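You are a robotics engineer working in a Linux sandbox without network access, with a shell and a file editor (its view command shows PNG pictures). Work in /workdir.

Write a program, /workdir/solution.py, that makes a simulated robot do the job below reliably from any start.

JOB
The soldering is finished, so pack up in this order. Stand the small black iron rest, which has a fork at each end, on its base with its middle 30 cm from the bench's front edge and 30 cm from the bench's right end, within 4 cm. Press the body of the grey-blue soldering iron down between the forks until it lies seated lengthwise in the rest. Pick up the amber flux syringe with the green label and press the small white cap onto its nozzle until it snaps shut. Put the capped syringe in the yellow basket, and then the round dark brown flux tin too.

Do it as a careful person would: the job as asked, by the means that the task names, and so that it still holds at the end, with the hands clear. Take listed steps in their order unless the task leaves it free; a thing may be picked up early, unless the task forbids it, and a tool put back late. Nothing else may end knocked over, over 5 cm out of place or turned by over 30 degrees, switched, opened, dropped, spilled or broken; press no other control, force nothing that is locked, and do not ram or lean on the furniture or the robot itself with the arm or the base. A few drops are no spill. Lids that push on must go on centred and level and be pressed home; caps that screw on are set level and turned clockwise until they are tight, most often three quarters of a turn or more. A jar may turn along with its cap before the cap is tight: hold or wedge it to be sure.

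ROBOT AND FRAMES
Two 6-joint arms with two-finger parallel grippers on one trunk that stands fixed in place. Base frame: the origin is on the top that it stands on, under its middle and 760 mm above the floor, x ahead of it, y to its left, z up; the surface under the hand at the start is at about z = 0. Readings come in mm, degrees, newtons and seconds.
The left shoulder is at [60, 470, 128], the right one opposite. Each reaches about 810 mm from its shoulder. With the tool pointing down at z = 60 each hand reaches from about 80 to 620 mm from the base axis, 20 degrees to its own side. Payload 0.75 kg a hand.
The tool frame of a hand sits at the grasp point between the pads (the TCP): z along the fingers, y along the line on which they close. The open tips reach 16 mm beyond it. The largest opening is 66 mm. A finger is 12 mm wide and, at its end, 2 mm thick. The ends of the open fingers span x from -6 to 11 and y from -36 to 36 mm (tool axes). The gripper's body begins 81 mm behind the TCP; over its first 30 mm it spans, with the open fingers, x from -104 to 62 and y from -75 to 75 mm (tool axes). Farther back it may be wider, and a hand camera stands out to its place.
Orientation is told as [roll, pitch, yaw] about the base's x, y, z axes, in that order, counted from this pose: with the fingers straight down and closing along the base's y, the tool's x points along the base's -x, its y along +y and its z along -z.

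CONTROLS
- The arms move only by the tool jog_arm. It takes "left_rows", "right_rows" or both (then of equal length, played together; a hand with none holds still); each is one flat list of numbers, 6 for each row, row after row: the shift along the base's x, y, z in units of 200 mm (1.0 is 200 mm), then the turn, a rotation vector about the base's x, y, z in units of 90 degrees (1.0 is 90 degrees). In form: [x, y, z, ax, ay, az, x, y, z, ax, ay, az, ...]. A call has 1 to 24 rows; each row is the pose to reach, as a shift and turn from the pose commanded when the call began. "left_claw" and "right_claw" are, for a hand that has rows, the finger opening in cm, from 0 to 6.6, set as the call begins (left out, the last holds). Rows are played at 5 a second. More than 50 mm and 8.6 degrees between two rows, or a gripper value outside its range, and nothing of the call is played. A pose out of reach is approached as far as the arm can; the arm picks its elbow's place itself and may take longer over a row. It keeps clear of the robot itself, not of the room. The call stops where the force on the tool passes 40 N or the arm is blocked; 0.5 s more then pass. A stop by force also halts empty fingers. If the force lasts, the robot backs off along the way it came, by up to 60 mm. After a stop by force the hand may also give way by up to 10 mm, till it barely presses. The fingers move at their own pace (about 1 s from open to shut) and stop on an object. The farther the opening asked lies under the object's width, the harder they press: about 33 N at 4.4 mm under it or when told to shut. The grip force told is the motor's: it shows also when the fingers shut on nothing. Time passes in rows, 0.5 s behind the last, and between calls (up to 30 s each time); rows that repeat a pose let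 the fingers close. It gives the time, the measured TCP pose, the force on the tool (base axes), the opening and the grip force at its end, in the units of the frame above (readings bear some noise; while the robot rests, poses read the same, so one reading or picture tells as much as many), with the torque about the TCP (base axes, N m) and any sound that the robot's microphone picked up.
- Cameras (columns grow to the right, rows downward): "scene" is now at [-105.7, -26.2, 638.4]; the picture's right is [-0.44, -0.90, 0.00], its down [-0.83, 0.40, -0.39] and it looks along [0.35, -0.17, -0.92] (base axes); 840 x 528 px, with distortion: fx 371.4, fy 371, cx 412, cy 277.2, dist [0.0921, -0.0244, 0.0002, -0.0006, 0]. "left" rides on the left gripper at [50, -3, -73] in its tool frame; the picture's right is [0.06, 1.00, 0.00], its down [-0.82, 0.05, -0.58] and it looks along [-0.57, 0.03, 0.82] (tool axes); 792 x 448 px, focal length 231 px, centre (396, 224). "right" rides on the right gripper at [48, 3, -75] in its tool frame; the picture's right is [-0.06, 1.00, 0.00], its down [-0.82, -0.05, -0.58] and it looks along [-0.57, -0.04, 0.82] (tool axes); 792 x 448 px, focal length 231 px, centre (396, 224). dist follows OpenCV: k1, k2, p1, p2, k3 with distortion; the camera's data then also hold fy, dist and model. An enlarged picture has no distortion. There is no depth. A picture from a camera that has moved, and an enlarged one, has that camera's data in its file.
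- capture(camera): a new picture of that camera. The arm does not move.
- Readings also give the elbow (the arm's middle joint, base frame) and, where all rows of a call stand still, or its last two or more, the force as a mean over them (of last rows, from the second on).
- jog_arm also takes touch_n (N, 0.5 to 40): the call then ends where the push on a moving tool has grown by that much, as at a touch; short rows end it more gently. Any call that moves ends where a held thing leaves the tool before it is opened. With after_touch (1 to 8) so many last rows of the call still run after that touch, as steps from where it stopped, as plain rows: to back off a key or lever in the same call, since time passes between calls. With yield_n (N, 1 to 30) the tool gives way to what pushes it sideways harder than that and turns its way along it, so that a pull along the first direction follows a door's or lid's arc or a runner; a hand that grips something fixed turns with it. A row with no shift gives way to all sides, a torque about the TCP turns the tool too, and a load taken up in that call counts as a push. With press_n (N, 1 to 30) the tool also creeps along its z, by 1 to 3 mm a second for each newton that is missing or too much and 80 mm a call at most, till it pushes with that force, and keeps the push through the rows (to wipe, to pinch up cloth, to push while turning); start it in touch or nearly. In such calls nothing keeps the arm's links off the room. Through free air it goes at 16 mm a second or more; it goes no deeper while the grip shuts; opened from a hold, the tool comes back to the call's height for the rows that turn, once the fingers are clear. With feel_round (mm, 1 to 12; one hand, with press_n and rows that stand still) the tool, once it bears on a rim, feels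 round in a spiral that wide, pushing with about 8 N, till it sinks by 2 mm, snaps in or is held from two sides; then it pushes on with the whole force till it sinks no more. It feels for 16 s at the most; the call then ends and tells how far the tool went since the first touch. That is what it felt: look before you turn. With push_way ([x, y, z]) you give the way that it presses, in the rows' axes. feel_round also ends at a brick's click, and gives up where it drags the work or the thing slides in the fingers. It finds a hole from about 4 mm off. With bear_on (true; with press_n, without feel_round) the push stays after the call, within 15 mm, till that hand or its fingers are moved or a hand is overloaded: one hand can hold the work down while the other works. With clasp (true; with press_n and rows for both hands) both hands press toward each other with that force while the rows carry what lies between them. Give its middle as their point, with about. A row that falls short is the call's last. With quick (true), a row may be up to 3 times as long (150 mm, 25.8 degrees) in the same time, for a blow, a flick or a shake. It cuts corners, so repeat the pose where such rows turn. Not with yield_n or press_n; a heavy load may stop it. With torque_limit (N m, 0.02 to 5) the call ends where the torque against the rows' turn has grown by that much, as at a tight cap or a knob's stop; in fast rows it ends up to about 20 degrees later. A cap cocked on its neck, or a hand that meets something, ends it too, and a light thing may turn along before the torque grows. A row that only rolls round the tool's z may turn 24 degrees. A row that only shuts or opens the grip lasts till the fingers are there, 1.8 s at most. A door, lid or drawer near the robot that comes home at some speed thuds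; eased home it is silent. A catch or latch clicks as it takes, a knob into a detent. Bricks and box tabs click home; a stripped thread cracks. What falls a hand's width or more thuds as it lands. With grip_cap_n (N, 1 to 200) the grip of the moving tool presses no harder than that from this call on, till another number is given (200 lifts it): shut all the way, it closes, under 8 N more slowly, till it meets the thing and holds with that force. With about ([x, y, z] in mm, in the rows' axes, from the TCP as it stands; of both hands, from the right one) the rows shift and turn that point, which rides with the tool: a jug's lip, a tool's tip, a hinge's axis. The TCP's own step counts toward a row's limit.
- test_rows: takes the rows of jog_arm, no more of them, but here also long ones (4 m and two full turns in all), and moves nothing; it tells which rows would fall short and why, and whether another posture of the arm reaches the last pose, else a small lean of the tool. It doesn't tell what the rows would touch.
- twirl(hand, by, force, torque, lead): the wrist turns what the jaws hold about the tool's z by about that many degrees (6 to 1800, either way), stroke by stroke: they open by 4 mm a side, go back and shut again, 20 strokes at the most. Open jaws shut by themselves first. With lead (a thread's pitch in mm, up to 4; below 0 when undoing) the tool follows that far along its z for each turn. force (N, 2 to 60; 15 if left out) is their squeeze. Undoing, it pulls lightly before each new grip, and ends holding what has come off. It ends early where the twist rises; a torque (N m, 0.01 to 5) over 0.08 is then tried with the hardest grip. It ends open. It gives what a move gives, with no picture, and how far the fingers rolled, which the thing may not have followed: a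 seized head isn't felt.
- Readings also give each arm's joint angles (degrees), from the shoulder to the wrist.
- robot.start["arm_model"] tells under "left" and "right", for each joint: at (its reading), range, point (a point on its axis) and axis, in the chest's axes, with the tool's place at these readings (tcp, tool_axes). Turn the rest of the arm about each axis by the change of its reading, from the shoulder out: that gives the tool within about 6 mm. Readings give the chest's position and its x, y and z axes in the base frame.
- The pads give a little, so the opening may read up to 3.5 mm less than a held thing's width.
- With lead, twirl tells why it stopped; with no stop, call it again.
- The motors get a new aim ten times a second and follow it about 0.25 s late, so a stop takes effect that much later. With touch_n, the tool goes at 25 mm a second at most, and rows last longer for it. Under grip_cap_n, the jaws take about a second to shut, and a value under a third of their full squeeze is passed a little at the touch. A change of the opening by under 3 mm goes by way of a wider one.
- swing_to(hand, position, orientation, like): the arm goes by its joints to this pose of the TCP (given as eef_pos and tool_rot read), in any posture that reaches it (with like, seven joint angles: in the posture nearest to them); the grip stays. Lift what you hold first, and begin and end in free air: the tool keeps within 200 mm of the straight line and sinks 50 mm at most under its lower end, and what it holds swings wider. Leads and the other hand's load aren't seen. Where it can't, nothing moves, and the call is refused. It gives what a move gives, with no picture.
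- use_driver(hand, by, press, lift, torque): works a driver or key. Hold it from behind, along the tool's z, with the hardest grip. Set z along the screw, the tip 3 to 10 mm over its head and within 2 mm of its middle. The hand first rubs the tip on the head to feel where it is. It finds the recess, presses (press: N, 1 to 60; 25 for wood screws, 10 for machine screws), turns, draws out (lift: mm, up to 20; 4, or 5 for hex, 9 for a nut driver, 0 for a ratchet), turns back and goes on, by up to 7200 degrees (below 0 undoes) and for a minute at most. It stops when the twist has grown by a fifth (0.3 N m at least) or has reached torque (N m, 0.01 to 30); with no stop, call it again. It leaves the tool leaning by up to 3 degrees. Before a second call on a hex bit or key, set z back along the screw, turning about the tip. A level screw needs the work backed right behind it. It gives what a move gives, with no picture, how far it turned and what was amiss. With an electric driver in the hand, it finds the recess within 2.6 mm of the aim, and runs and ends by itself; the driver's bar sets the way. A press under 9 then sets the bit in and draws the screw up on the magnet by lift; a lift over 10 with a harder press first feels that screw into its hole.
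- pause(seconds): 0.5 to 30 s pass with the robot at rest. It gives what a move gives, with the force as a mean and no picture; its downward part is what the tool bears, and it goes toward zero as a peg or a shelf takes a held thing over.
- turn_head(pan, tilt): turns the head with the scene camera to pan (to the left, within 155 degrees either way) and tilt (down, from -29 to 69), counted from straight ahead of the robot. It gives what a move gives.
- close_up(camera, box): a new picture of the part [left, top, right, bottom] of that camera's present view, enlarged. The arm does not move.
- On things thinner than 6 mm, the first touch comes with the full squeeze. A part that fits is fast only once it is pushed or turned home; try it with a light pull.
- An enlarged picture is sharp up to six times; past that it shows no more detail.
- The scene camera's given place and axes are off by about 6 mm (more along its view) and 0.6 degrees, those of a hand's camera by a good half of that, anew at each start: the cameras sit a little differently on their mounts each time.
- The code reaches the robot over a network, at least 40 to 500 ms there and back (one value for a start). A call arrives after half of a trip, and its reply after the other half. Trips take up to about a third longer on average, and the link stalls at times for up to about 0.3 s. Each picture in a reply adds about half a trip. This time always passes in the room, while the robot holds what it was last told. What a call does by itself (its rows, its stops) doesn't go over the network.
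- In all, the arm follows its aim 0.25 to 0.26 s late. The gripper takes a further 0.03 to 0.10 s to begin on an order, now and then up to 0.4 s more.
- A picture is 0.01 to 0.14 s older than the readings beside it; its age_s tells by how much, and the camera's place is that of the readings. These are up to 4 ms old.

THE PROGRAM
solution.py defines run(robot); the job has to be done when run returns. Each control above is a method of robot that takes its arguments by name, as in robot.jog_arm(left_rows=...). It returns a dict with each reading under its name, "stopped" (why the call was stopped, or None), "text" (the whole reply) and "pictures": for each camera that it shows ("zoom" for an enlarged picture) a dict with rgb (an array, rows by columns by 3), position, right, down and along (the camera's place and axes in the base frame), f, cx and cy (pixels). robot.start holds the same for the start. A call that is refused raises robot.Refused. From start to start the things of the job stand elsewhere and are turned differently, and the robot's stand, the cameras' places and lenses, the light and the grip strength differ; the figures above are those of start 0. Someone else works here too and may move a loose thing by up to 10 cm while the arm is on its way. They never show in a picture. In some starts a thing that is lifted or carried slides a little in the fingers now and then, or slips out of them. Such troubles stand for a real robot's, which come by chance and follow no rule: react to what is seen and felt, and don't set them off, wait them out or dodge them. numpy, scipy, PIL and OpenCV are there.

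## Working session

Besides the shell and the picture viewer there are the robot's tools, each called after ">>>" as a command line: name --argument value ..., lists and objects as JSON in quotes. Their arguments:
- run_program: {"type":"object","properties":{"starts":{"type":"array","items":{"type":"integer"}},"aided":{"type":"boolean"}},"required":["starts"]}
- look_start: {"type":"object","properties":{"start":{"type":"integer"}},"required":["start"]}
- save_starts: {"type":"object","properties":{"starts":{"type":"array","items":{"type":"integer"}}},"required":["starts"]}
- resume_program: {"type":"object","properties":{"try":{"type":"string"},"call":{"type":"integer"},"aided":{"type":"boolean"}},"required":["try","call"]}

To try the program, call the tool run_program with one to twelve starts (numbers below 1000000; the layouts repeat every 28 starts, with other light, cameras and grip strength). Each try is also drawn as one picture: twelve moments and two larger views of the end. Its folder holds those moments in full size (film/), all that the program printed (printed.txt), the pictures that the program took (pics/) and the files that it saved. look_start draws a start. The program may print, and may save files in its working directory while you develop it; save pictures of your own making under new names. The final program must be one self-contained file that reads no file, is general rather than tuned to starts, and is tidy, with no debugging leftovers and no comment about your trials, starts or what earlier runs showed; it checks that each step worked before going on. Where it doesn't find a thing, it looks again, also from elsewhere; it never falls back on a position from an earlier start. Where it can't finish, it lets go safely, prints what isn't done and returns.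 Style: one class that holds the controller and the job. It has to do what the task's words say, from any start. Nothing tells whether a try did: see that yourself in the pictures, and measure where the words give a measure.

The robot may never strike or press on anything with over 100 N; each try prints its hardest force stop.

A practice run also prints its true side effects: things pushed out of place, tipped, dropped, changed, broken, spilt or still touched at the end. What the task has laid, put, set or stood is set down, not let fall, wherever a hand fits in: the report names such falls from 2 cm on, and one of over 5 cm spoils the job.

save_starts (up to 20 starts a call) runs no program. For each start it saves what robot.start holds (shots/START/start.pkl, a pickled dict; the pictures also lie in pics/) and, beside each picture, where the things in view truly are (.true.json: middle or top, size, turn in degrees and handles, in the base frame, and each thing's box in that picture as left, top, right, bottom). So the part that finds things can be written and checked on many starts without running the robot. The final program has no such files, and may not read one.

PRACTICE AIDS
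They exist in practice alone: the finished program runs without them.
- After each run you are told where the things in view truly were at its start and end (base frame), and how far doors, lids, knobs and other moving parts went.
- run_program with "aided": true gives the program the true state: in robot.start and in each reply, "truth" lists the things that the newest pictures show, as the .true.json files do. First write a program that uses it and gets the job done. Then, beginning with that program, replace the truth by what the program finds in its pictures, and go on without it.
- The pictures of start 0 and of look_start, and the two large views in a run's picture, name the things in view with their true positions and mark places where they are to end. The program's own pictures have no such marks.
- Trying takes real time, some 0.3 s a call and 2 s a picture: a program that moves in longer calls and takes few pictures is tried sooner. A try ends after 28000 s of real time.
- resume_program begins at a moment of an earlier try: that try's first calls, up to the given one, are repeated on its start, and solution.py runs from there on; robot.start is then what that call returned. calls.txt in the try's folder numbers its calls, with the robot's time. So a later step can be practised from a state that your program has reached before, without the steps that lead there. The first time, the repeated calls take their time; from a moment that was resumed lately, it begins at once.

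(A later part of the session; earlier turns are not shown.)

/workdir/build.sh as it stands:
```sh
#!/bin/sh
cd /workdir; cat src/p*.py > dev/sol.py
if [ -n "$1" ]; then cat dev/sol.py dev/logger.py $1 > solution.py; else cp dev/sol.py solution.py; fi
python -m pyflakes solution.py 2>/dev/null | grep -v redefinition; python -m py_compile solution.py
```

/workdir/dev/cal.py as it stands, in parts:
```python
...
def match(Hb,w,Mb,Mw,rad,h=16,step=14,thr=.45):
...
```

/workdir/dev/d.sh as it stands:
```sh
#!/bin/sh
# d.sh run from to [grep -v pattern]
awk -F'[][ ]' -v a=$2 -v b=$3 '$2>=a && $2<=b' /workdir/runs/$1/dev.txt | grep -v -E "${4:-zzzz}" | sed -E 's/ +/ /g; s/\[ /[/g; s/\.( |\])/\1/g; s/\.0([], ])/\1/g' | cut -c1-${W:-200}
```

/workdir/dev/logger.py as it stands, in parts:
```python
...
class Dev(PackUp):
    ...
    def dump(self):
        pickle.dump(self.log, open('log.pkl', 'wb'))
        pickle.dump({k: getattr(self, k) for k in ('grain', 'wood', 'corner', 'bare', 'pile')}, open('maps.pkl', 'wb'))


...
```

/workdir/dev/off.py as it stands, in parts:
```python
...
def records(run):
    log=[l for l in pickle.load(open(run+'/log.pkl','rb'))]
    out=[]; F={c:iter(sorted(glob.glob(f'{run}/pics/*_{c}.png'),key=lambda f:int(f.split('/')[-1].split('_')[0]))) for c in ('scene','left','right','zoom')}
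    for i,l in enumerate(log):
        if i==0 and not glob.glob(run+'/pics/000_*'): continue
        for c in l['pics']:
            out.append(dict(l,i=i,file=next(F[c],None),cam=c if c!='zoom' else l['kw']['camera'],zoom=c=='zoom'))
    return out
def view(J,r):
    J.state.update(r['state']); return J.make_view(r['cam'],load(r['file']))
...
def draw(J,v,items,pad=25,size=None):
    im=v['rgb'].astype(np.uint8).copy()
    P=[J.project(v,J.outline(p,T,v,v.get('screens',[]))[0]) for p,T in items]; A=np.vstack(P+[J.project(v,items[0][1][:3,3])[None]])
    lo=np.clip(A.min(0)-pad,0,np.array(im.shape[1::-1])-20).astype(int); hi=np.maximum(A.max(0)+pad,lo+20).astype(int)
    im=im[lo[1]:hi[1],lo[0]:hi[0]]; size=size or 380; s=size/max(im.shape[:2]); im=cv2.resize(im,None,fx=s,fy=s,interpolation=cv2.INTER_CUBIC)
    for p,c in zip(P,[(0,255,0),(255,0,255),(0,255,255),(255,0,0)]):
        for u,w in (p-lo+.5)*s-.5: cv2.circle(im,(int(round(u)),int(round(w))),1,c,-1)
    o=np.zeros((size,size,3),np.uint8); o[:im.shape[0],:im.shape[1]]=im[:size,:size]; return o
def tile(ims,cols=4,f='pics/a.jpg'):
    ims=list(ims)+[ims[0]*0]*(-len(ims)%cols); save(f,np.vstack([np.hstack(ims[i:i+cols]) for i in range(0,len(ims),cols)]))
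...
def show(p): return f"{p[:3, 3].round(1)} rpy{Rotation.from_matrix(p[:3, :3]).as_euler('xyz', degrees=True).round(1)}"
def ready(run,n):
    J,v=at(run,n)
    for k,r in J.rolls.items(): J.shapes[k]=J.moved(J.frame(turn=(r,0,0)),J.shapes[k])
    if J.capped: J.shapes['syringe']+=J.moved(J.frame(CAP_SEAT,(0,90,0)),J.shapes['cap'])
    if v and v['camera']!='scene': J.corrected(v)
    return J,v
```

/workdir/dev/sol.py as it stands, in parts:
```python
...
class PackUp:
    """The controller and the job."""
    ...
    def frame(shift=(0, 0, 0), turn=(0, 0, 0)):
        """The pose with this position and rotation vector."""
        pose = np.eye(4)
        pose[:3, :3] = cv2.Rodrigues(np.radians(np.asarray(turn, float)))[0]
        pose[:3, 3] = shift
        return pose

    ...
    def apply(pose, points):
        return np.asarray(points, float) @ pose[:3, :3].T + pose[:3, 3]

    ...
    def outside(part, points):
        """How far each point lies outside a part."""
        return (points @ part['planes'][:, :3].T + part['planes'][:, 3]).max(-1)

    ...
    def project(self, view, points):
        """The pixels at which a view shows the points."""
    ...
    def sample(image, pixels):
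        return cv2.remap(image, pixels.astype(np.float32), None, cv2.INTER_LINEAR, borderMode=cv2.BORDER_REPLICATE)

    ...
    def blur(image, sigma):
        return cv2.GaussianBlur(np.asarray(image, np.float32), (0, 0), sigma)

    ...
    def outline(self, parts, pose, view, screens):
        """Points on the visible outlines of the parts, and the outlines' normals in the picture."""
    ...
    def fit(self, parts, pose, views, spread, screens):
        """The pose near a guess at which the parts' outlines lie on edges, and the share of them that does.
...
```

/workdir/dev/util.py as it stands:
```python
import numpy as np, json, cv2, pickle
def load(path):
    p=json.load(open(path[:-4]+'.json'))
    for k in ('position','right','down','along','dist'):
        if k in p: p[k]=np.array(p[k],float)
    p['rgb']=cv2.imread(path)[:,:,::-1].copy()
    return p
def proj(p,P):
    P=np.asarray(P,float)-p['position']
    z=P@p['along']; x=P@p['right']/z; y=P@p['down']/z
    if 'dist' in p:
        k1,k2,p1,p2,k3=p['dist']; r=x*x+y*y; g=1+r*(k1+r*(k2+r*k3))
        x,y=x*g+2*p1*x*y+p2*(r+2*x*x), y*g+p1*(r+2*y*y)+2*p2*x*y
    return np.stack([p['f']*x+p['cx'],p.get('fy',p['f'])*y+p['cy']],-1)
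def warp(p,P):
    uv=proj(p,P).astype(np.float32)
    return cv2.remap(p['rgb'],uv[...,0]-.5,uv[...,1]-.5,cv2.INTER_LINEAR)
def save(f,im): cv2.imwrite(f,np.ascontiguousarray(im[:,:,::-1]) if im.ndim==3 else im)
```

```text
truly, at the start (base frame, mm): soldering iron rest middle [207.0, -134.0, 14.0], turned -77.0 degrees; cordless soldering iron middle [-69.0, -308.0, 9.0], turned -62.0 degrees; iron rest top [208.0, -140.0, 18.0], turned -77.0 degrees; flux syringe middle [21.0, -166.0, 9.0], turned -81.0 degrees; yellow basket middle [175.0, 120.0, 47.0], turned -90.0 degrees; yellow precision screwdriver middle [371.0, 465.0, 10.0], turned -156.0 degrees; power bank button middle [264.0, -395.0, 19.0], slid to -0.0 (shut 0.0, open 2.0); green precision screwdriver middle [375.0, 421.0, 10.0], turned -6.0 degrees; silver SIM tray middle [412.0, 437.0, 3.0], turned -134.0 degrees; black SIM tray middle [361.0, 480.0, 3.0], turned 118.0 degrees; blue repair mat middle [399.0, 473.0, 5.0], turned -90.0 degrees; volume key middle [417.0, 508.0, 3.0], turned 86.0 degrees; wireless power bank middle [345.0, -370.0, 9.0], turned -90.0 degrees; shield plate middle [426.0, 422.0, 3.0], turned 107.0 degrees; key flex strip middle [437.0, 423.0, 4.0], turned -17.0 degrees; small steel clip middle [419.0, 407.0, 4.0], turned 133.0 degrees
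truly, at the end (base frame, mm): soldering iron rest middle [139.0, -220.0, 14.0], turned -77.0 degrees; repair bench top [194.0, 117.0, 0.0], turned -90.0 degrees; cordless soldering iron middle [141.0, -233.0, 27.0], turned -78.0 degrees; iron rest top [141.0, -226.0, 18.0], turned -77.0 degrees; flux syringe middle [169.0, 147.0, 16.0], turned -118.0 degrees; yellow basket middle [175.0, 120.0, 47.0], turned -90.0 degrees; burnt flux tin middle [163.0, 182.0, 40.0], turned 17.0 degrees; power bank button middle [264.0, -395.0, 19.0], slid to -0.0 (shut 0.0, open 2.0); long tweezers middle [194.0, 196.0, 98.0], turned -91.0 degrees; charging board middle [180.0, -370.0, 3.0], turned -90.0 degrees; charger power button middle [327.0, -282.0, 25.0], slid to -0.0 (shut 0.0, open 2.0); red opened phone middle [160.0, 300.0, 4.0], turned 0.0 degrees; yellow tester screwdriver middle [308.0, 471.0, 9.0], turned 40.0 degrees; wireless power bank middle [345.0, -370.0, 9.0], turned -90.0 degrees; green precision screwdriver middle [375.0, 421.0, 10.0], turned -6.0 degrees; dark grey phone middle [370.0, 334.0, 9.0], turned 13.0 degrees
truly, parts that move: power bank button slides from 0 (shut) to 2 (open) mm: -0 at the start, -0 to -0 on the way, -0 at the end; charger power button slides from 0 (shut) to 2 (open) mm: -0 at the start, -0 to -0 on the way, -0 at the end; hot plate dial turns from -50 (shut) to 50 (open) degrees: -50 at the start, -50 to -50 on the way, -50 at the end; charger lid turns from 0 (shut) to 105 (open) degrees: -0 at the start, -0 to -0 on the way, -0 at the end; soldering iron power button slides from 0 (shut) to 2 (open) mm: -0 at the start, -0 to -0 on the way, -0 at the end; hot plate power button slides from 0 (shut) to 2 (open) mm: -0 at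 the start, -0 to -0 on the way, -0 at the end; right phone screw turns from 0 (shut) to 1080 (open) degrees: 1080 at the start, 1080 to 1080 on the way, 1080 at the end

start 208: the program ran to its end; ended at 522 s after 230 calls; force stops 0; side effects: none; picture: runs/047_start208/film.png
truly, at the start (base frame, mm): soldering iron rest middle [356.0, -120.0, 14.0], turned 156.0 degrees; repair bench top [294.0, 117.0, 0.0], turned -90.0 degrees; cordless soldering iron middle [30.0, -203.0, 9.0], turned 109.0 degrees; iron rest top [351.0, -118.0, 18.0], turned 156.0 degrees; flux syringe middle [121.0, -166.0, 9.0], turned -81.0 degrees; yellow basket middle [275.0, 120.0, 47.0], turned -90.0 degrees; burnt flux tin middle [227.0, -50.0, 5.0], turned -172.0 degrees; yellow tester screwdriver middle [408.0, 471.0, 9.0], turned 40.0 degrees; green precision screwdriver middle [475.0, 421.0, 10.0], turned -6.0 degrees; black SIM tray middle [461.0, 480.0, 3.0], turned 118.0 degrees; blue rear housing middle [426.0, 590.0, 10.0], turned 48.0 degrees; long tweezers middle [294.0, 196.0, 98.0], turned -92.0 degrees; red opened phone middle [260.0, 300.0, 4.0], turned 0.0 degrees; yellow precision screwdriver middle [471.0, 465.0, 10.0], turned -156.0 degrees; thin grey flex strip middle [470.0, 400.0, 3.0], turned -16.0 degrees; power bank button middle [364.0, -395.0, 19.0], slid to -0.0 (shut 0.0, open 2.0)
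truly, at the end (base frame, mm): soldering iron rest middle [235.0, -222.0, 14.0], turned 127.0 degrees; repair bench top [294.0, 117.0, 0.0], turned -90.0 degrees; cordless soldering iron middle [231.0, -216.0, 27.0], turned 126.0 degrees; iron rest top [232.0, -218.0, 18.0], turned 127.0 degrees; flux syringe middle [272.0, 147.0, 15.0], turned 147.0 degrees; yellow basket middle [275.0, 120.0, 47.0], turned -90.0 degrees; burnt flux tin middle [281.0, 193.0, 30.0], turned 16.0 degrees; soldering iron power button middle [271.0, -270.0, 36.0], slid to -0.0 (shut 0.0, open 2.0); red opened phone middle [260.0, 300.0, 4.0], turned 0.0 degrees; charging board middle [280.0, -370.0, 3.0], turned -90.0 degrees; long tweezers middle [294.0, 196.0, 98.0], turned -92.0 degrees; power bank button middle [364.0, -395.0, 19.0], slid to -0.0 (shut 0.0, open 2.0); yellow tester screwdriver middle [408.0, 471.0, 9.0], turned 40.0 degrees; dark rubber block middle [277.0, 115.0, 101.0], turned -88.0 degrees; blue pry tool middle [246.0, 146.0, 9.0], turned -92.0 degrees; charger power button middle [427.0, -282.0, 25.0], slid to -0.0 (shut 0.0, open 2.0)
truly, parts that move: power bank button slides from 0 (shut) to 2 (open) mm: -0 at the start, -0 to -0 on the way, -0 at the end; charger power button slides from 0 (shut) to 2 (open) mm: -0 at the start, -0 to -0 on the way, -0 at the end; left phone screw turns from 0 (shut) to 1080 (open) degrees: 1080 at the start, 1080 to 1080 on the way, 1080 at the end; soldering iron power button slides from 0 (shut) to 2 (open) mm: -0 at the start, -0 to -0 on the way, -0 at the end; hot plate dial turns from -50 (shut) to 50 (open) degrees: -50 at the start, -50 to -50 on the way, -50 at the end; hot plate power button slides from 0 (shut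) to 2 (open) mm: -0 at the start, -0 to -0 on the way, -0 at the end; charger lid turns from 0 (shut) to 105 (open) degrees: -0 at the start, -0 to -0 on the way, -0 at the end

start 209: the program ran to its end; ended at 703 s after 319 calls; force stops 0; side effects: none; picture: runs/047_start209/film.png
truly, at the start (base frame, mm): soldering iron rest middle [346.0, -102.0, 14.0], turned 15.0 degrees; repair bench top [294.0, 117.0, 0.0], turned -90.0 degrees; cordless soldering iron middle [21.0, -273.0, 9.0], turned -47.0 degrees; iron rest top [352.0, -100.0, 18.0], turned 15.0 degrees; flux syringe middle [121.0, -166.0, 9.0], turned -81.0 degrees; yellow basket middle [275.0, 120.0, 47.0], turned -90.0 degrees; burnt flux tin middle [56.0, 81.0, 5.0], turned -177.0 degrees; yellow tester screwdriver middle [408.0, 471.0, 9.0], turned 40.0 degrees; green precision screwdriver middle [475.0, 421.0, 10.0], turned -6.0 degrees; yellow precision screwdriver middle [471.0, 465.0, 10.0], turned -156.0 degrees; black SIM tray middle [461.0, 480.0, 3.0], turned 118.0 degrees; power bank button middle [364.0, -395.0, 19.0], slid to -0.0 (shut 0.0, open 2.0); charging board middle [280.0, -370.0, 3.0], turned -90.0 degrees; charger power button middle [427.0, -282.0, 25.0], slid to -0.0 (shut 0.0, open 2.0); thin grey flex strip middle [470.0, 400.0, 3.0], turned -16.0 degrees; blue rear housing middle [426.0, 590.0, 10.0], turned 48.0 degrees
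truly, at the end (base frame, mm): soldering iron rest middle [234.0, -221.0, 14.0], turned 15.0 degrees; repair bench top [294.0, 117.0, 0.0], turned -90.0 degrees; cordless soldering iron middle [245.0, -219.0, 27.0], turned 14.0 degrees; iron rest top [239.0, -220.0, 18.0], turned 15.0 degrees; flux syringe middle [266.0, 181.0, 36.0], turned -167.0 degrees; yellow basket middle [271.0, 124.0, 47.0], turned -89.0 degrees; burnt flux tin middle [256.0, 123.0, 30.0], turned -112.0 degrees; red opened phone middle [260.0, 300.0, 4.0], turned 0.0 degrees; charging board middle [280.0, -370.0, 3.0], turned -90.0 degrees; long tweezers middle [289.0, 200.0, 98.0], turned -90.0 degrees; syringe cap middle [229.0, 199.0, 63.0], turned 79.0 degrees; soldering iron power button middle [180.0, -236.0, 36.0], slid to -0.0 (shut 0.0, open 2.0); yellow tester screwdriver middle [408.0, 471.0, 9.0], turned 40.0 degrees; dark rubber block middle [274.0, 119.0, 101.0], turned -86.0 degrees; blue pry tool middle [246.0, 148.0, 9.0], turned -94.0 degrees; charger power button middle [427.0, -282.0, 25.0], slid to -0.0 (shut 0.0, open 2.0)
truly, parts that move: power bank button slides from 0 (shut) to 2 (open) mm: -0 at the start, -0 to -0 on the way, -0 at the end; charger power button slides from 0 (shut) to 2 (open) mm: -0 at the start, -0 to -0 on the way, -0 at the end; soldering iron power button slides from 0 (shut) to 2 (open) mm: -0 at the start, -0 to -0 on the way, -0 at the end; hot plate dial turns from -50 (shut) to 50 (open) degrees: -50 at the start, -50 to -50 on the way, -50 at the end; hot plate power button slides from 0 (shut) to 2 (open) mm: -0 at the start, -0 to -0 on the way, -0 at the end; left phone screw turns from 0 (shut) to 1080 (open) degrees: 1080 at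 the start, 1080 to 1080 on the way, 1080 at the end; charger lid turns from 0 (shut) to 105 (open) degrees: -0 at the start, -0 to -0 on the way, -0 at the end
Looking again, because the right arm was stopped in row 8 (right hand): the held thing left the tool; the commanded pose is now the measured one
Looking again, because the left arm was stopped in row 7 (left hand): the held thing left the tool; the commanded pose is now the measured one

start 210: the program ran to its end; ended at 565 s after 247 calls; force stops 0; side effects: none; picture: runs/047_start210/film.png
truly, at the start (base frame, mm): soldering iron rest middle [343.0, -214.0, 14.0], turned -179.0 degrees; cordless soldering iron middle [80.0, -343.0, 9.0], turned -172.0 degrees; iron rest top [337.0, -214.0, 18.0], turned -179.0 degrees; flux syringe middle [121.0, -216.0, 9.0], turned -81.0 degrees; yellow basket middle [275.0, 70.0, 47.0], turned -90.0 degrees; burnt flux tin middle [100.0, 39.0, 5.0], turned -4.0 degrees; power bank button middle [364.0, -445.0, 19.0], slid to -0.0 (shut 0.0, open 2.0); yellow tester screwdriver middle [408.0, 421.0, 9.0], turned 40.0 degrees; blue rear housing middle [426.0, 540.0, 10.0], turned 48.0 degrees; charging board middle [280.0, -420.0, 3.0], turned -90.0 degrees; black SIM tray middle [461.0, 430.0, 3.0], turned 118.0 degrees; yellow precision screwdriver middle [471.0, 415.0, 10.0], turned -156.0 degrees; green precision screwdriver middle [475.0, 371.0, 10.0], turned -6.0 degrees; charger power button middle [427.0, -332.0, 25.0], slid to -0.0 (shut 0.0, open 2.0); black and silver mid-frame middle [500.0, 519.0, 5.0], turned -26.0 degrees; wireless power bank middle [445.0, -420.0, 9.0], turned -90.0 degrees
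truly, at the end (base frame, mm): soldering iron rest middle [235.0, -272.0, 14.0], turned -164.0 degrees; repair bench top [294.0, 67.0, 0.0], turned -90.0 degrees; cordless soldering iron middle [221.0, -276.0, 27.0], turned -164.0 degrees; iron rest top [229.0, -274.0, 18.0], turned -164.0 degrees; flux syringe middle [270.0, 96.0, 36.0], turned -165.0 degrees; yellow basket middle [275.0, 70.0, 47.0], turned -90.0 degrees; burnt flux tin middle [279.0, 134.0, 29.0], turned 139.0 degrees; soldering iron power button middle [286.0, -258.0, 36.0], slid to -0.0 (shut 0.0, open 2.0); charging board middle [280.0, -420.0, 3.0], turned -90.0 degrees; red opened phone middle [260.0, 250.0, 4.0], turned 0.0 degrees; power bank button middle [364.0, -445.0, 19.0], slid to -0.0 (shut 0.0, open 2.0); yellow tester screwdriver middle [408.0, 421.0, 9.0], turned 40.0 degrees; long tweezers middle [294.0, 146.0, 98.0], turned -92.0 degrees; charger power button middle [427.0, -332.0, 25.0], slid to -0.0 (shut 0.0, open 2.0); wireless power bank middle [445.0, -420.0, 9.0], turned -90.0 degrees; green precision screwdriver middle [475.0, 371.0, 10.0], turned -6.0 degrees
truly, parts that move: power bank button slides from 0 (shut) to 2 (open) mm: -0 at the start, -0 to -0 on the way, -0 at the end; charger power button slides from 0 (shut) to 2 (open) mm: -0 at the start, -0 to -0 on the way, -0 at the end; soldering iron power button slides from 0 (shut) to 2 (open) mm: -0 at the start, -0 to -0 on the way, -0 at the end; hot plate dial turns from -50 (shut) to 50 (open) degrees: -50 at the start, -50 to -50 on the way, -50 at the end; charger lid turns from 0 (shut) to 105 (open) degrees: -0 at the start, -0 to -0 on the way, -0 at the end; hot plate power button slides from 0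 (shut) to 2 (open) mm: -0 at the start, -0 to -0 on the way, -0 at the end

start 211: the program ran to its end; ended at 552 s after 233 calls; force stops 0; side effects: none; picture: runs/047_start211/film.png
truly, at the start (base frame, mm): soldering iron rest middle [361.0, -247.0, 14.0], turned -77.0 degrees; repair bench top [294.0, 67.0, 0.0], turned -90.0 degrees; cordless soldering iron middle [33.0, -293.0, 9.0], turned -86.0 degrees; iron rest top [362.0, -253.0, 18.0], turned -77.0 degrees; flux syringe middle [121.0, -216.0, 9.0], turned -81.0 degrees; yellow basket middle [275.0, 70.0, 47.0], turned -90.0 degrees; burnt flux tin middle [115.0, -45.0, 5.0], turned 68.0 degrees; yellow tester screwdriver middle [408.0, 421.0, 9.0], turned 40.0 degrees; blue rear housing middle [426.0, 540.0, 10.0], turned 48.0 degrees; power bank button middle [364.0, -445.0, 19.0], slid to -0.0 (shut 0.0, open 2.0); charging board middle [280.0, -420.0, 3.0], turned -90.0 degrees; black SIM tray middle [461.0, 430.0, 3.0], turned 118.0 degrees; green precision screwdriver middle [475.0, 371.0, 10.0], turned -6.0 degrees; yellow precision screwdriver middle [471.0, 415.0, 10.0], turned -156.0 degrees; charger power button middle [427.0, -332.0, 25.0], slid to -0.0 (shut 0.0, open 2.0); black and silver mid-frame middle [500.0, 519.0, 5.0], turned -26.0 degrees
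truly, at the end (base frame, mm): soldering iron rest middle [237.0, -272.0, 14.0], turned -78.0 degrees; repair bench top [294.0, 67.0, 0.0], turned -90.0 degrees; cordless soldering iron middle [241.0, -283.0, 27.0], turned -77.0 degrees; iron rest top [238.0, -277.0, 18.0], turned -78.0 degrees; flux syringe middle [270.0, 93.0, 36.0], turned -166.0 degrees; yellow basket middle [275.0, 70.0, 47.0], turned -90.0 degrees; burnt flux tin middle [279.0, 146.0, 29.0], turned -4.0 degrees; charging board middle [280.0, -420.0, 3.0], turned -90.0 degrees; soldering iron power button middle [226.0, -218.0, 36.0], slid to -0.0 (shut 0.0, open 2.0); red opened phone middle [260.0, 250.0, 4.0], turned 0.0 degrees; power bank button middle [364.0, -445.0, 19.0], slid to -0.0 (shut 0.0, open 2.0); yellow tester screwdriver middle [408.0, 421.0, 9.0], turned 40.0 degrees; long tweezers middle [294.0, 146.0, 98.0], turned -92.0 degrees; charger power button middle [427.0, -332.0, 25.0], slid to -0.0 (shut 0.0, open 2.0); wireless power bank middle [445.0, -420.0, 9.0], turned -90.0 degrees; green precision screwdriver middle [475.0, 371.0, 10.0], turned -6.0 degrees
truly, parts that move: power bank button slides from 0 (shut) to 2 (open) mm: -0 at the start, -0 to -0 on the way, -0 at the end; charger power button slides from 0 (shut) to 2 (open) mm: -0 at the start, -0 to -0 on the way, -0 at the end; soldering iron power button slides from 0 (shut) to 2 (open) mm: -0 at the start, -0 to -0 on the way, -0 at the end; hot plate dial turns from -50 (shut) to 50 (open) degrees: -50 at the start, -50 to -50 on the way, -50 at the end; charger lid turns from 0 (shut) to 105 (open) degrees: -0 at the start, -0 to -0 on the way, -0 at the end; hot plate power button slides from 0 (shut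) to 2 (open) mm: -0 at the start, -0 to -0 on the way, -0 at the end
```

```bash
cd /workdir; grep -n "TROUBLE" runs/047_start2{00,01,09}/dev.txt | cut -c1-110; n=$(grep TROUBLE runs/047_start209/dev.txt | tail -1 | sed 's/\[\([0-9]*\).*/\1/'); W=150 dev/d.sh 047_start209 $((n-6)) 330 'register|confirm|travel right|slide right' | head -90
```

```text
runs/047_start200/dev.txt:26:[47 t87] TROUBLE the right arm was stopped in row 9 (right hand): the held thing 
runs/047_start201/dev.txt:53:[85 t162] TROUBLE the iron is not where it was
runs/047_start201/dev.txt:126:[179 t337] TROUBLE the left arm was stopped in row 8 (left hand): the held thing
runs/047_start209/dev.txt:26:[46 t77] TROUBLE the right arm was stopped in row 8 (right hand): the held thing 
runs/047_start209/dev.txt:102:[143 t274] TROUBLE the left arm was stopped in row 7 (left hand): the held thing
[137 t256] slide left [0.7 -0.8 -21.5] left [-0.3 -0.4 -0.1 -0.1 0.1 -0.1] F [0.6, -3.8, 5.2] 
[138 t258] claw left 0 -> 15.6 29.9 at [119.6 -142.6 3.7]
[139 t260] slide left [0 0 22] left [0.8 0.9 0.1 -0.2 -0.2 -0.1] F [0.1, -0.9, -8.2] 
[140 t260] fit load syringe q (18, 0.71, 0.71, 0.6) at [122 -166 31] moved [0.7 -0.3 -0.1 -0.4 0.2 -0.2]
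[143 t274] jog_arm TEXT ['stopped in row 7 (left hand): the held thing left the tool; the commanded pose is now the measured one'] stopped in row 7 (l
[143 t274] TROUBLE the left arm was stopped in row 7 (left hand): the held thing left the tool; the commanded pose is now the measured one
[145 t277] claw left 25 -> 25 0.1 at [104.3 -159.1 35.7]
[146 t280] slide left [0 0 45] left [-0.7 3.2 -18.8 1.6 0.3 0 ] F [1.5, -1.5, -7] 
[148 t288] travel left [230 360 178.2] rpy[180 0 147] q [33 -29 124 -0 85 -0] left [0.2 -1 -1.4 -0.2 -0.5 0.4]
[150 t291] fit load cap q (0.93,) at [189 -320 30] moved [0.1 -0.6 -0.3 0 0 0 ]
[155 t302] claw right 33 -> 33.3 0.1 at [190.6 -320.8 2.8]
[157 t305] fit place cap q (0.9,) at [191 -320 5] moved [0.2 0.9 0.6 0 -0 0 ]
[161 t313] fit spot True basket q (4, 0.59, 0.59, 0.59) at [275 121 0]
[163 t313] fit spot True syringe q (4, 0.82, 0.82, 0.7) at [124 -161 9]
[172 t324] claw right 36 -> 36.4 0 at [231.1 -359.7 182.1]
[174 t329] fit place syringe q (0.71, 0.57) at [124 -161 8] moved [0.2 0 -0.8 -0.1 -0 -0.2]
[175 t332] claw right 33 -> 33.3 0.2 at [123 -158.1 68.3]
[177 t335] fit place cap q (0.89,) at [191 -320 6] moved [-0.5 0.3 0.9 -0 0 0 ]
[179 t338] fit place cap q (0.89,) at [191 -320 7] moved [-0 0.1 0.5 -0 0 0 ]
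[182 t346] claw right 0 -> 11.4 30.2 at [193.1 -317 5.2]
[184 t348] fit load cap q (0.88,) at [193 -319 28] moved [2.5 -0.6 -1.8 0 -0 0 ]
[189 t361] claw left 36 -> 36 0.1 at [226.8 362.8 179 ]
[192 t372] travel left [121.1 -139.1 48.6] rpy[180 30.1 98.2] q [85 36 74 -2 41 4] left [-0.6 -0.5 -2 0.1 0.2 -0 ]
[193 t372] fit place syringe q (0.77,) at [124 -161 9] moved [-0.1 0.1 0.5 -0 0 0.2]
[194 t375] slide left [-0.7 -0.3 -24.2] left [-0 0.7 0.3 0.2 0.2 -0 ] F [1.3, -4.3, 5.6] 
[195 t375] fit place syringe q (0.73,) at [124 -161 9] moved [-0 0 0 0 -0 -0]
[196 t378] slide left [0 1 -21.9] left [0.7 0.5 0.2 0.1 0.1 0.1] F [0.8, -4.7, 5.4] 
[197 t380] claw left 0 -> 15.6 30.3 at [120.1 -139.3 3.7]
[198 t382] slide left [0 0 22] left [0.3 -0.7 1.7 -0.7 -0.3 -0 ] F [-0.7, 2.1, -9.4] 
[199 t382] fit load syringe q (18, 0.72, 0.72, 0.58) at [123 -160 29] moved [-0.4 -0.4 0.3 -0.3 0.1 0.4]
[204 t404] travel left [85.6 -147.8 87.1] rpy[-178.7 -60.2 -151.4] q [70 50 56 63 73 80] left [-0.7 -0.6 0.2 -0 -0 -0.2]
[205 t404] fit load syringe q (18, 0.62, 0.66, 0.56) at [90 -145 64] moved [1.3 -1.1 -1 -1.4 0.7 -0.1]
[206 t409] slide left [-0.7 -0.6 -12.6] left [-2 0 -0.2 0 0.3 -0.1] F [-6.1, 18.6, 1.6] 
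[207 t411] slide left [-2 0 -9.2] left [-0.2 0.8 -1.3 -0.1 -0.2 -0 ] F [3.1, -4.6, 5.6] 
[219 t432] fit over nozzle syringe q (0.68,) at [90 -148 46] moved [0.8 -0.1 -0.2 0.7 -1.2 0 ]
[219 t432] fit over nozzle cap q (0.73, 0.74, 0.84) at [89 -149 106] moved [0.1 -0.9 1.6 0 0 0 ]
[223 t443] jog_arm TEXT ['the right tool went since the first touch: [0.4, -0.1, -1.7]', 'heard: snap', 'stopped in row 6 (right hand): it sank and be
[224 t445] claw right 33 -> 33.3 0.1 at [86.8 -148.1 91.6]
[228 t456] deepest syringe 318 30 [247.1 151.5 73.4] rpy[-168 -20 -165] [267.2 153.9 60.1]
[230 t483] travel left [181.2 151.9 187.4] rpy[-168 -20 -165] q [54 -8 107 23 77 67] left [-0.1 0.5 -0.3 -0.6 -0.4 0.3]
[231 t483] fit load syringe q (18, 0.61, 0.61, 0.5) at [200 155 174] moved [-1.8 0.5 0.1 -0.2 1.2 -0.2]
[233 t483] fit place basket q (0.51,) at [275 119 0] moved [-0.1 -1.9 0 0 0 -0.1]
[233 t483] deepest syringe 18 30 [251.6 167.6 65.8] rpy[-168 -10 180] [272 165.7 56 ]
[234 t490] travel left [185.7 168.1 179.8] rpy[-168 -10 180] q [57 -10 108 15 77 55] left [0.5 -1.5 -0.2 0.3 -0.3 -0.4]
[235 t492] slide left [10.4 -1.5 -17.3] left [0.7 1.1 -0.1 -0.2 -0 0.3] F [0, -1.1, 6.8] 
[236 t495] slide left [33.6 0.8 -57.1] left [0 -0.5 0.4 0.2 0.1 -0.1] F [1.7, -1.7, 6] 
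[237 t498] slide left [16.5 -0.6 -28.1] left [0.9 -1.5 0.3 0.1 -0.1 0.1] F [0.7, -1.6, 6] 
[238 t500] slide left [7.5 -1.6 -11.1] left [-0.4 1 -0.8 -0.1 0 -0.1] F [-9.2, 9.6, -0.4] 
[239 t502] claw left 23 -> 22.8 0.1 at [252.3 166.2 66.5]
[240 t506] slide left [-66.6 1.9 113.3] left [-3.6 1.2 -1.8 -0 0.5 -0.1] F [1.7, -1.2, -6.9] 
[241 t508] claw left 66 -> 65.6 0 at [189.3 166.5 183.8]
[242 t512] travel left [230 360 178.2] rpy[180 0 147] q [33 -29 124 -0 85 -0] left [1.9 -0.1 -0.1 0.1 -1.1 0.4]
[245 t516] travel left [255.3 229.3 184 ] rpy[180 20 105] q [44 -21 119 11 65 -34] left [-0.8 1.2 1.6 0.5 -0.2 0 ]
[246 t516] yellow 2 [16272 12516] 12480
[246 t516] stowed syringe [242.8 151.2 41.6] rpy[11.6 -51.9 98.4]
[247 t528] travel left [230 360 178.2] rpy[180 0 147] q [33 -29 124 -0 85 -0] left [1.1 -0.4 -2.2 -0.5 0.1 0.3]
[248 t531] claw right 66 -> 66 0.2 at [230.5 -360.6 175.5]
[252 t542] fit place tin q (0.72,) at [58 81 5] moved [1 -0.8 -0.3 -0.1 0 0 ]
[254 t545] fit place tin q (0.81,) at [57 81 5] moved [-1 0.6 0.2 0.1 -0 0 ]
[258 t554] claw right 0 -> 51.5 30.5 at [57.5 81.9 3.6]
[260 t556] fit load tin q (18, 0.84, 0.84, 0.82) at [58 81 29] moved [0.3 -1.5 -0.4 1.5 0.4 0.2]
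[262 t565] claw left 30 -> 29.6 0 at [227.1 363.5 179.9]
[269 t591] travel left [-13.7 179.1 78.5] rpy[135.4 -0 50.2] q [135 -2 133 -51 65 34] left [0.4 -0.2 0.6 -0.1 -0.2 -0.2]
[270 t591] fit load tin q (18, 0.81, 0.84, 0.83) at [16 153 34] moved [-0.7 0.2 0.7 2.1 1.6 -0.5]
[272 t597] slide left [22.9 -20.7 -34.3] left [-0.3 -0.1 0.4 0.2 0.2 0 ] F [-2.2, 0, 5.9] 
[273 t599] claw left 0 -> 9 30.1 at [10.6 158.2 43.6]
[274 t600] claw right 66 -> 66 0 at [14.3 153.4 33.7]
[278 t613] deepest tin 317 15 [261 151.5 69.7] rpy[168 0 75] [262.8 150.7 57.5]
[280 t633] travel left [230.4 151.7 183.7] rpy[168 0 75] q [68 -4 101 -10 76 -35] left [0.1 1.1 -0.2 0.1 -0.7 -0.2]
[281 t633] fit load tin q (6, 0.66, 0.66, 0.66) at [233 149 169] moved [1.3 -0.1 -1.9 3.6 3.7 -0.3]
[283 t633] fit place basket q (0.51,) at [275 119 0] moved [-0.3 -0.2 0 0 0 -0 ]
[283 t633] deepest tin 27 15 [260.7 151.3 69.7] rpy[168 0 75] [263.8 150.5 55.7]
[284 t639] travel left [230.1 151.6 183.7] rpy[168 0 75] q [68 -4 101 -10 76 -35] left [-2.3 0.9 -0.6 0.1 0.5 0.2]
[285 t641] slide left [2.3 0.8 -17.7] left [2.1 1.1 1.4 0.2 -0.2 -0.2] F [-0.6, -1.2, 4] 
[286 t643] slide left [2.1 1.1 1.4] left [-0.4 -1.2 -0 -0.3 -0 -0.1] F [-3.1, 5.4, -7.9] 
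[287 t646] slide left [14.9 -1.4 -57 ] left [-0 -0.7 -0.5 0 0.2 -0 ] F [-0.8, -2.1, 6.4] 
[288 t648] slide left [7.6 -0.8 -29 ] left [-2.1 0.7 -3.5 0.6 0.7 0.2] F [0.9, -3.4, 7.9] 
[289 t650] slide left [-2.1 0.7 -3.5] left [0.3 -1.6 1.8 -0.6 -0.2 0.1] F [0.6, -0.4, 5.1] 
[290 t653] slide left [3.3 -1.6 -9.6] left [0.4 -1.2 2.2 -0.6 -0.4 -0 ] F [-0.1, -3.3, 6.9] 
[291 t654] claw left 16 -> 16 0.1 at [260.8 153.6 66.4]
[292 t659] slide left [-30.7 -2 117.4] left [1.5 -0 1.2 -0.4 -0.1 -0.3] F [1.1, 0, -9.4] 
[293 t660] claw left 66 -> 65.6 0 at [227.5 151 184.8]
[294 t665] travel left [230 360 178.2] rpy[180 0 147] q [33 -29 124 -0 85 -0] left [-1.8 -0.6 -1.8 -0.6 0.3 -0 ]
[297 t669] travel left [254.9 229.2 184 ] rpy[180 20 105] q [44 -21 119 11 65 -34] left [0.5 1.5 2 0.6 -0.6 -0.1]
[298 t669] yellow 2 [14656 11492] 13197
[299 t674] travel left [230 360 178.2] rpy[180 0 147] q [33 -29 124 -0 85 -0] left [-1.1 -1.7 -1.3 -0.8 -0.2 0.7]
[301 t677] slide left [-0.2 -2.2 -1.3] left [0.6 -0.1 -1 0.2 0.2 -0.3] F [6.8, -6.6, 4.8] 
[303 t677] fit spot True basket q (4, 0.58, 0.59, 0.59) at [272 125 0]
[318 t702] cpu 164.685762905
```

```bash
cd /workdir && ./build.sh && cat > dev/t.py <<'E'
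from off import *
import re
def stowed_views(run):
    n=int([re.match(r'\[(\d+)',l).group(1) for l in open(f'runs/{run}/dev.txt') if 'stowed syringe' in l][-1])
    R=[r for r in records(f'/workdir/runs/{run}') if r['i']<=n]
    m=[r for r in R if r['zoom']][-1]['i']
    _,a=ready(run,m); J,b=ready(run,n)
    return J,[a,b]
if __name__=='__main__':
    ims=[]
    for run in sys.argv[1:]:
        J,vs=stowed_views(run); P=J.places['basket']@J.stowed['syringe']; print(run,show(P),show(J.places['basket']@J.before['stowed']['syringe']))
        ims+=[draw(J,v,[(J.shapes['syringe'],P)],pad=70 if v['camera']=='scene' else 40,size=400) for v in vs]
    tile(ims,4)
E
cp dev/t.py dev/sv.py; python dev/sv.py 047_start209 046_start192
```

```text
047_start209 [242.8 151.2  41.6] rpy[ 11.6 -51.9  98.4] [272.4 164.7  56.8] rpy[ 15.6 -40.1 172. ]
046_start192 [270.9 116.   42.7] rpy[ -3.  -49.2 177.5] [269.6 119.3  60.8] rpy[  0.2 -41.4 164.8]
```

View /workdir/pics/a.jpg

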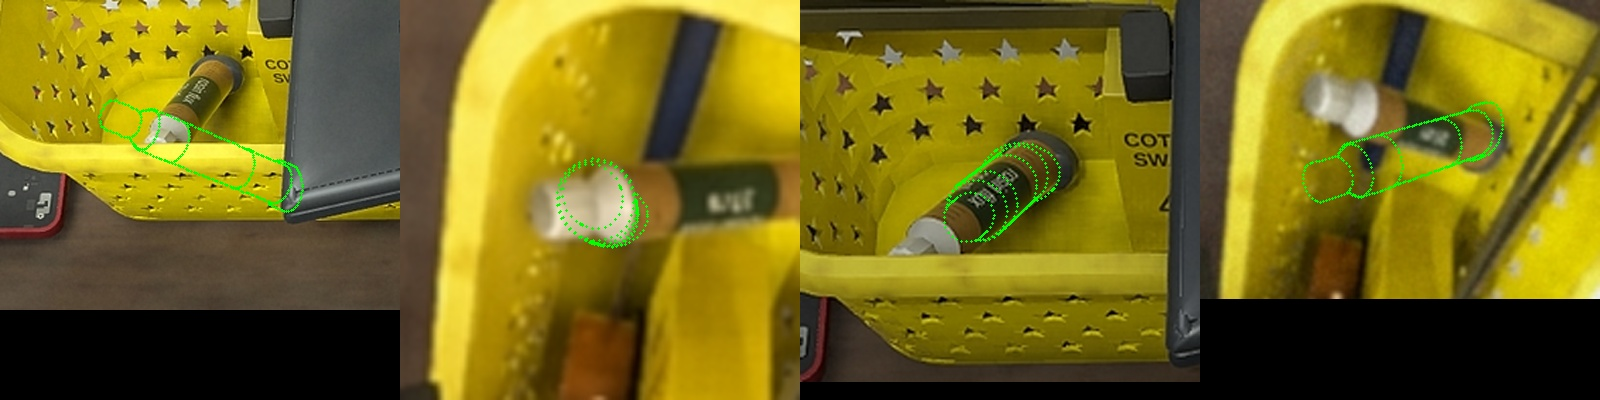

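```bash
cd /workdir && cat > dev/t2.py <<'E'
from sv import *
from multiprocessing import Pool
def analyse(run):
    try: self,views=stowed_views(run)
    except Exception as e: return None
    self.stowed=self.before['stowed']
    basket, marks = self.places['basket'], np.outer(np.arange(-40, 55, 7.2), (1, 0, 0))
    reds = np.select([abs(marks[:, 0] - 3) < 18, abs(marks[:, 0]) < 36], [-1, 1])
    feet = np.array(list(product(range(-88, 89, 4), range(-32, 33, 4), [12])))
    leans = [self.frame(turn=(0, 0, yaw)) @ self.frame(turn=(0, -rise, 0)) @ self.frame((43, 0, 0))
             for yaw, rise in product(range(0, 360, 6), range(0, 73, 6))]
    images = [self.blur(view['rgb'], 2.5) + 10 for view in views]
    hues = [np.log(rgb[..., ::2] / rgb[..., 1:2]) for rgb in images]
    def hues_at(points):
        points = self.apply(basket, points)
        return np.array([self.sample(hue, self.project(view, points)) for hue, view in zip(hues, views)])
    def colour(points):
        seen = (hues_at(points) - yellow).clip((-0.25, 0), (0.25, 0.6)).sum(0)
        return seen[..., 0] @ reds + 0.4 * seen[..., 1].sum(1)
    def best_foot(lean):
        points = feet[:, None] + self.apply(lean, marks)
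        inside = self.outside(self.shapes['hollow'][0], points[:, -1]) < 0
        near = abs(feet[:, 0] + lean[0, 3] - left_at) < 50
        scores = (inside & near) * colour(points)
        return basket @ self.frame(feet[scores.argmax()]) @ lean, scores.max()
    left_at = self.stowed['syringe'][0, 3]
    yellow = np.median(hues_at(feet[None, abs(feet[:, 0] - left_at) < 50]), axis=2, keepdims=True)
    guesses = sorted(map(best_foot, leans), key=lambda found: -found[1])[:40]
    screens = [(basket, self.shapes['long walls'])]
    out=[]
    for g,s in guesses:
        p,q=self.fit(self.shapes['syringe'], g, views, (2, 2, 2, 0, 3, 3), screens)
        out.append(dict(g=g,s=s,p=p,q=q,n=[len(self.outline(self.shapes['syringe'],p,v,screens)[0]) for v in views],c=colour(self.apply(inv(basket)@p,marks)[None])[0]))
    return run,out
if __name__=='__main__':
    runs=[r[5:] for r in sorted(glob.glob('runs/04[2367]_*')+glob.glob('runs/038_*'))]
    cv2.setNumThreads(1)
    with Pool(2) as P: res=[r for r in P.map(analyse,runs) if r]
    pickle.dump(res,open('dev/stowed.pkl','wb'))
E
time OMP_NUM_THREADS=1 OPENBLAS_NUM_THREADS=1 python dev/t2.py; cat > dev/t3.py <<'E'
from sv import *
res=pickle.load(open('dev/stowed.pkl','rb'))
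ends=lambda p: PackUp.apply(p,[(-43,0,0),(55,0,0)])
for run,out in res:
    a=max(out,key=lambda o:o['q']); b=max(out,key=lambda o:o['q']*sum(o['n'])); c=max(out,key=lambda o:o['q']*o['c']); g=out[0]
    d=lambda x,y: norm(ends(x)-ends(y),axis=1).max()
    if max(d(a['p'],b['p']),d(a['p'],c['p']),d(a['p'],g['g']))>11 or a['q']<0.45:
        print(run,'q %.2f'%a['q'],a['n'],'c %.1f/%.1f'%(a['c'],g['s']),'| qn %.0f q%.2f'%(d(a['p'],b['p']),b['q']),b['n'],'| qc %.0f'%d(a['p'],c['p']),'| colour %.0f'%d(a['p'],g['g']))
print(len(res),np.percentile([max(o['q'] for o in out) for _,out in res],[0,10,50,90]))
E
python dev/t3.py
```

```text
038_start152 q 0.65 [179, 265] c 9.0/9.9 | qn 52 q0.57 [265, 280] | qc 8 | colour 16
038_start154 q 0.67 [247, 275] c 7.5/8.9 | qn 2 q0.67 [249, 279] | qc 0 | colour 11
038_start155 q 0.57 [246, 274] c 8.0/9.1 | qn 7 q0.57 [266, 282] | qc 7 | colour 12
038_start156 q 0.64 [246, 276] c 7.6/9.1 | qn 0 q0.64 [246, 276] | qc 3 | colour 11
038_start158 q 0.59 [172, 266] c 8.9/9.8 | qn 55 q0.56 [244, 302] | qc 11 | colour 17
038_start159 q 0.56 [288, 284] c 7.8/9.1 | qn 0 q0.56 [288, 284] | qc 88 | colour 67
038_start160 q 0.63 [260, 275] c 7.7/9.5 | qn 0 q0.63 [260, 275] | qc 3 | colour 11
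042_start163 q 0.68 [240, 277] c 7.0/8.8 | qn 1 q0.68 [244, 277] | qc 10 | colour 11
042_start164 q 0.58 [247, 275] c 7.8/8.8 | qn 33 q0.57 [280, 282] | qc 0 | colour 12
042_start165 q 0.54 [267, 283] c 7.7/8.7 | qn 16 q0.52 [298, 282] | qc 0 | colour 7
042_start167 q 0.60 [154, 261] c 8.2/9.3 | qn 100 q0.52 [293, 283] | qc 10 | colour 17
042_start168 q 0.58 [248, 275] c 6.8/8.0 | qn 17 q0.55 [293, 282] | qc 6 | colour 10
042_start169 q 0.67 [243, 277] c 7.1/8.4 | qn 0 q0.67 [243, 277] | qc 0 | colour 12
042_start171 q 0.57 [247, 277] c 7.9/9.0 | qn 22 q0.52 [295, 283] | qc 1 | colour 12
042_start172 q 0.65 [247, 275] c 7.6/8.7 | qn 0 q0.65 [247, 275] | qc 0 | colour 13
042_start174 q 0.62 [184, 269] c 8.9/9.8 | qn 80 q0.55 [289, 282] | qc 10 | colour 14
043_start175 q 0.58 [247, 278] c 7.2/8.5 | qn 20 q0.53 [298, 281] | qc 4 | colour 10
043_start177 q 0.63 [188, 267] c 8.7/9.8 | qn 60 q0.56 [278, 279] | qc 11 | colour 15
043_start178 q 0.57 [241, 277] c 6.8/8.0 | qn 0 q0.57 [241, 277] | qc 11 | colour 11
043_start181 q 0.60 [245, 271] c 7.3/8.0 | qn 19 q0.54 [297, 283] | qc 0 | colour 12
043_start182 q 0.59 [242, 277] c 7.1/8.8 | qn 27 q0.56 [281, 276] | qc 5 | colour 10
043_start186 q 0.59 [193, 262] c 9.3/9.9 | qn 41 q0.50 [272, 292] | qc 6 | colour 17
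046_start188 q 0.57 [281, 282] c 6.3/9.7 | qn 0 q0.57 [281, 282] | qc 23 | colour 21
046_start189 q 0.61 [183, 265] c 9.0/10.0 | qn 60 q0.60 [277, 279] | qc 2 | colour 18
046_start192 q 0.55 [282, 284] c 5.6/9.2 | qn 0 q0.55 [282, 284] | qc 25 | colour 19
046_start194 q 0.57 [260, 273] c 8.0/8.9 | qn 8 q0.55 [273, 284] | qc 0 | colour 13
046_start195 q 0.66 [179, 268] c 8.9/9.8 | qn 57 q0.56 [282, 281] | qc 12 | colour 16
046_start197 q 0.60 [292, 282] c 6.1/8.6 | qn 0 q0.60 [292, 282] | qc 30 | colour 18
047_start200 q 0.60 [142, 260] c 8.7/9.6 | qn 56 q0.59 [236, 283] | qc 10 | colour 22
047_start202 q 0.60 [247, 277] c 7.7/8.5 | qn 17 q0.57 [296, 282] | qc 0 | colour 10
047_start203 q 0.59 [192, 281] c 9.1/9.6 | qn 29 q0.56 [252, 282] | qc 20 | colour 13
047_start205 q 0.56 [167, 267] c 8.8/9.7 | qn 66 q0.54 [278, 282] | qc 4 | colour 21
047_start207 q 0.58 [238, 267] c 8.7/9.2 | qn 42 q0.55 [284, 295] | qc 0 | colour 15
047_start208 q 0.58 [256, 279] c 8.0/9.8 | qn 0 q0.58 [256, 279] | qc 59 | colour 48
047_start210 q 0.59 [249, 276] c 7.5/8.8 | qn 0 q0.59 [249, 276] | qc 0 | colour 13
59 [0.54 0.57 0.6  0.67]
real	3m53.225s
user	7m17.105s
sys	0m1.355s
```

```bash
cd /workdir && cat > dev/t3.py <<'E'
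from sv import *
res=dict(pickle.load(open('dev/stowed.pkl','rb')))
ims=[]
for run in '038_start159 046_start188 046_start192 046_start197 047_start203 047_start208 046_start195 043_start178'.split():
    out=res[run]; J,vs=stowed_views(run)
    a=max(out,key=lambda o:o['q']); c=max(out,key=lambda o:o['q']*o['c']); g=out[0]
    ims+=[draw(J,v,[(J.shapes['syringe'],P) for P in (a['p'],c['p'])],pad=30 if v['camera']=='scene' else 15,size=330) for v in vs]
tile(ims,6)
E
python dev/t3.py
```

```text
(no output)
```

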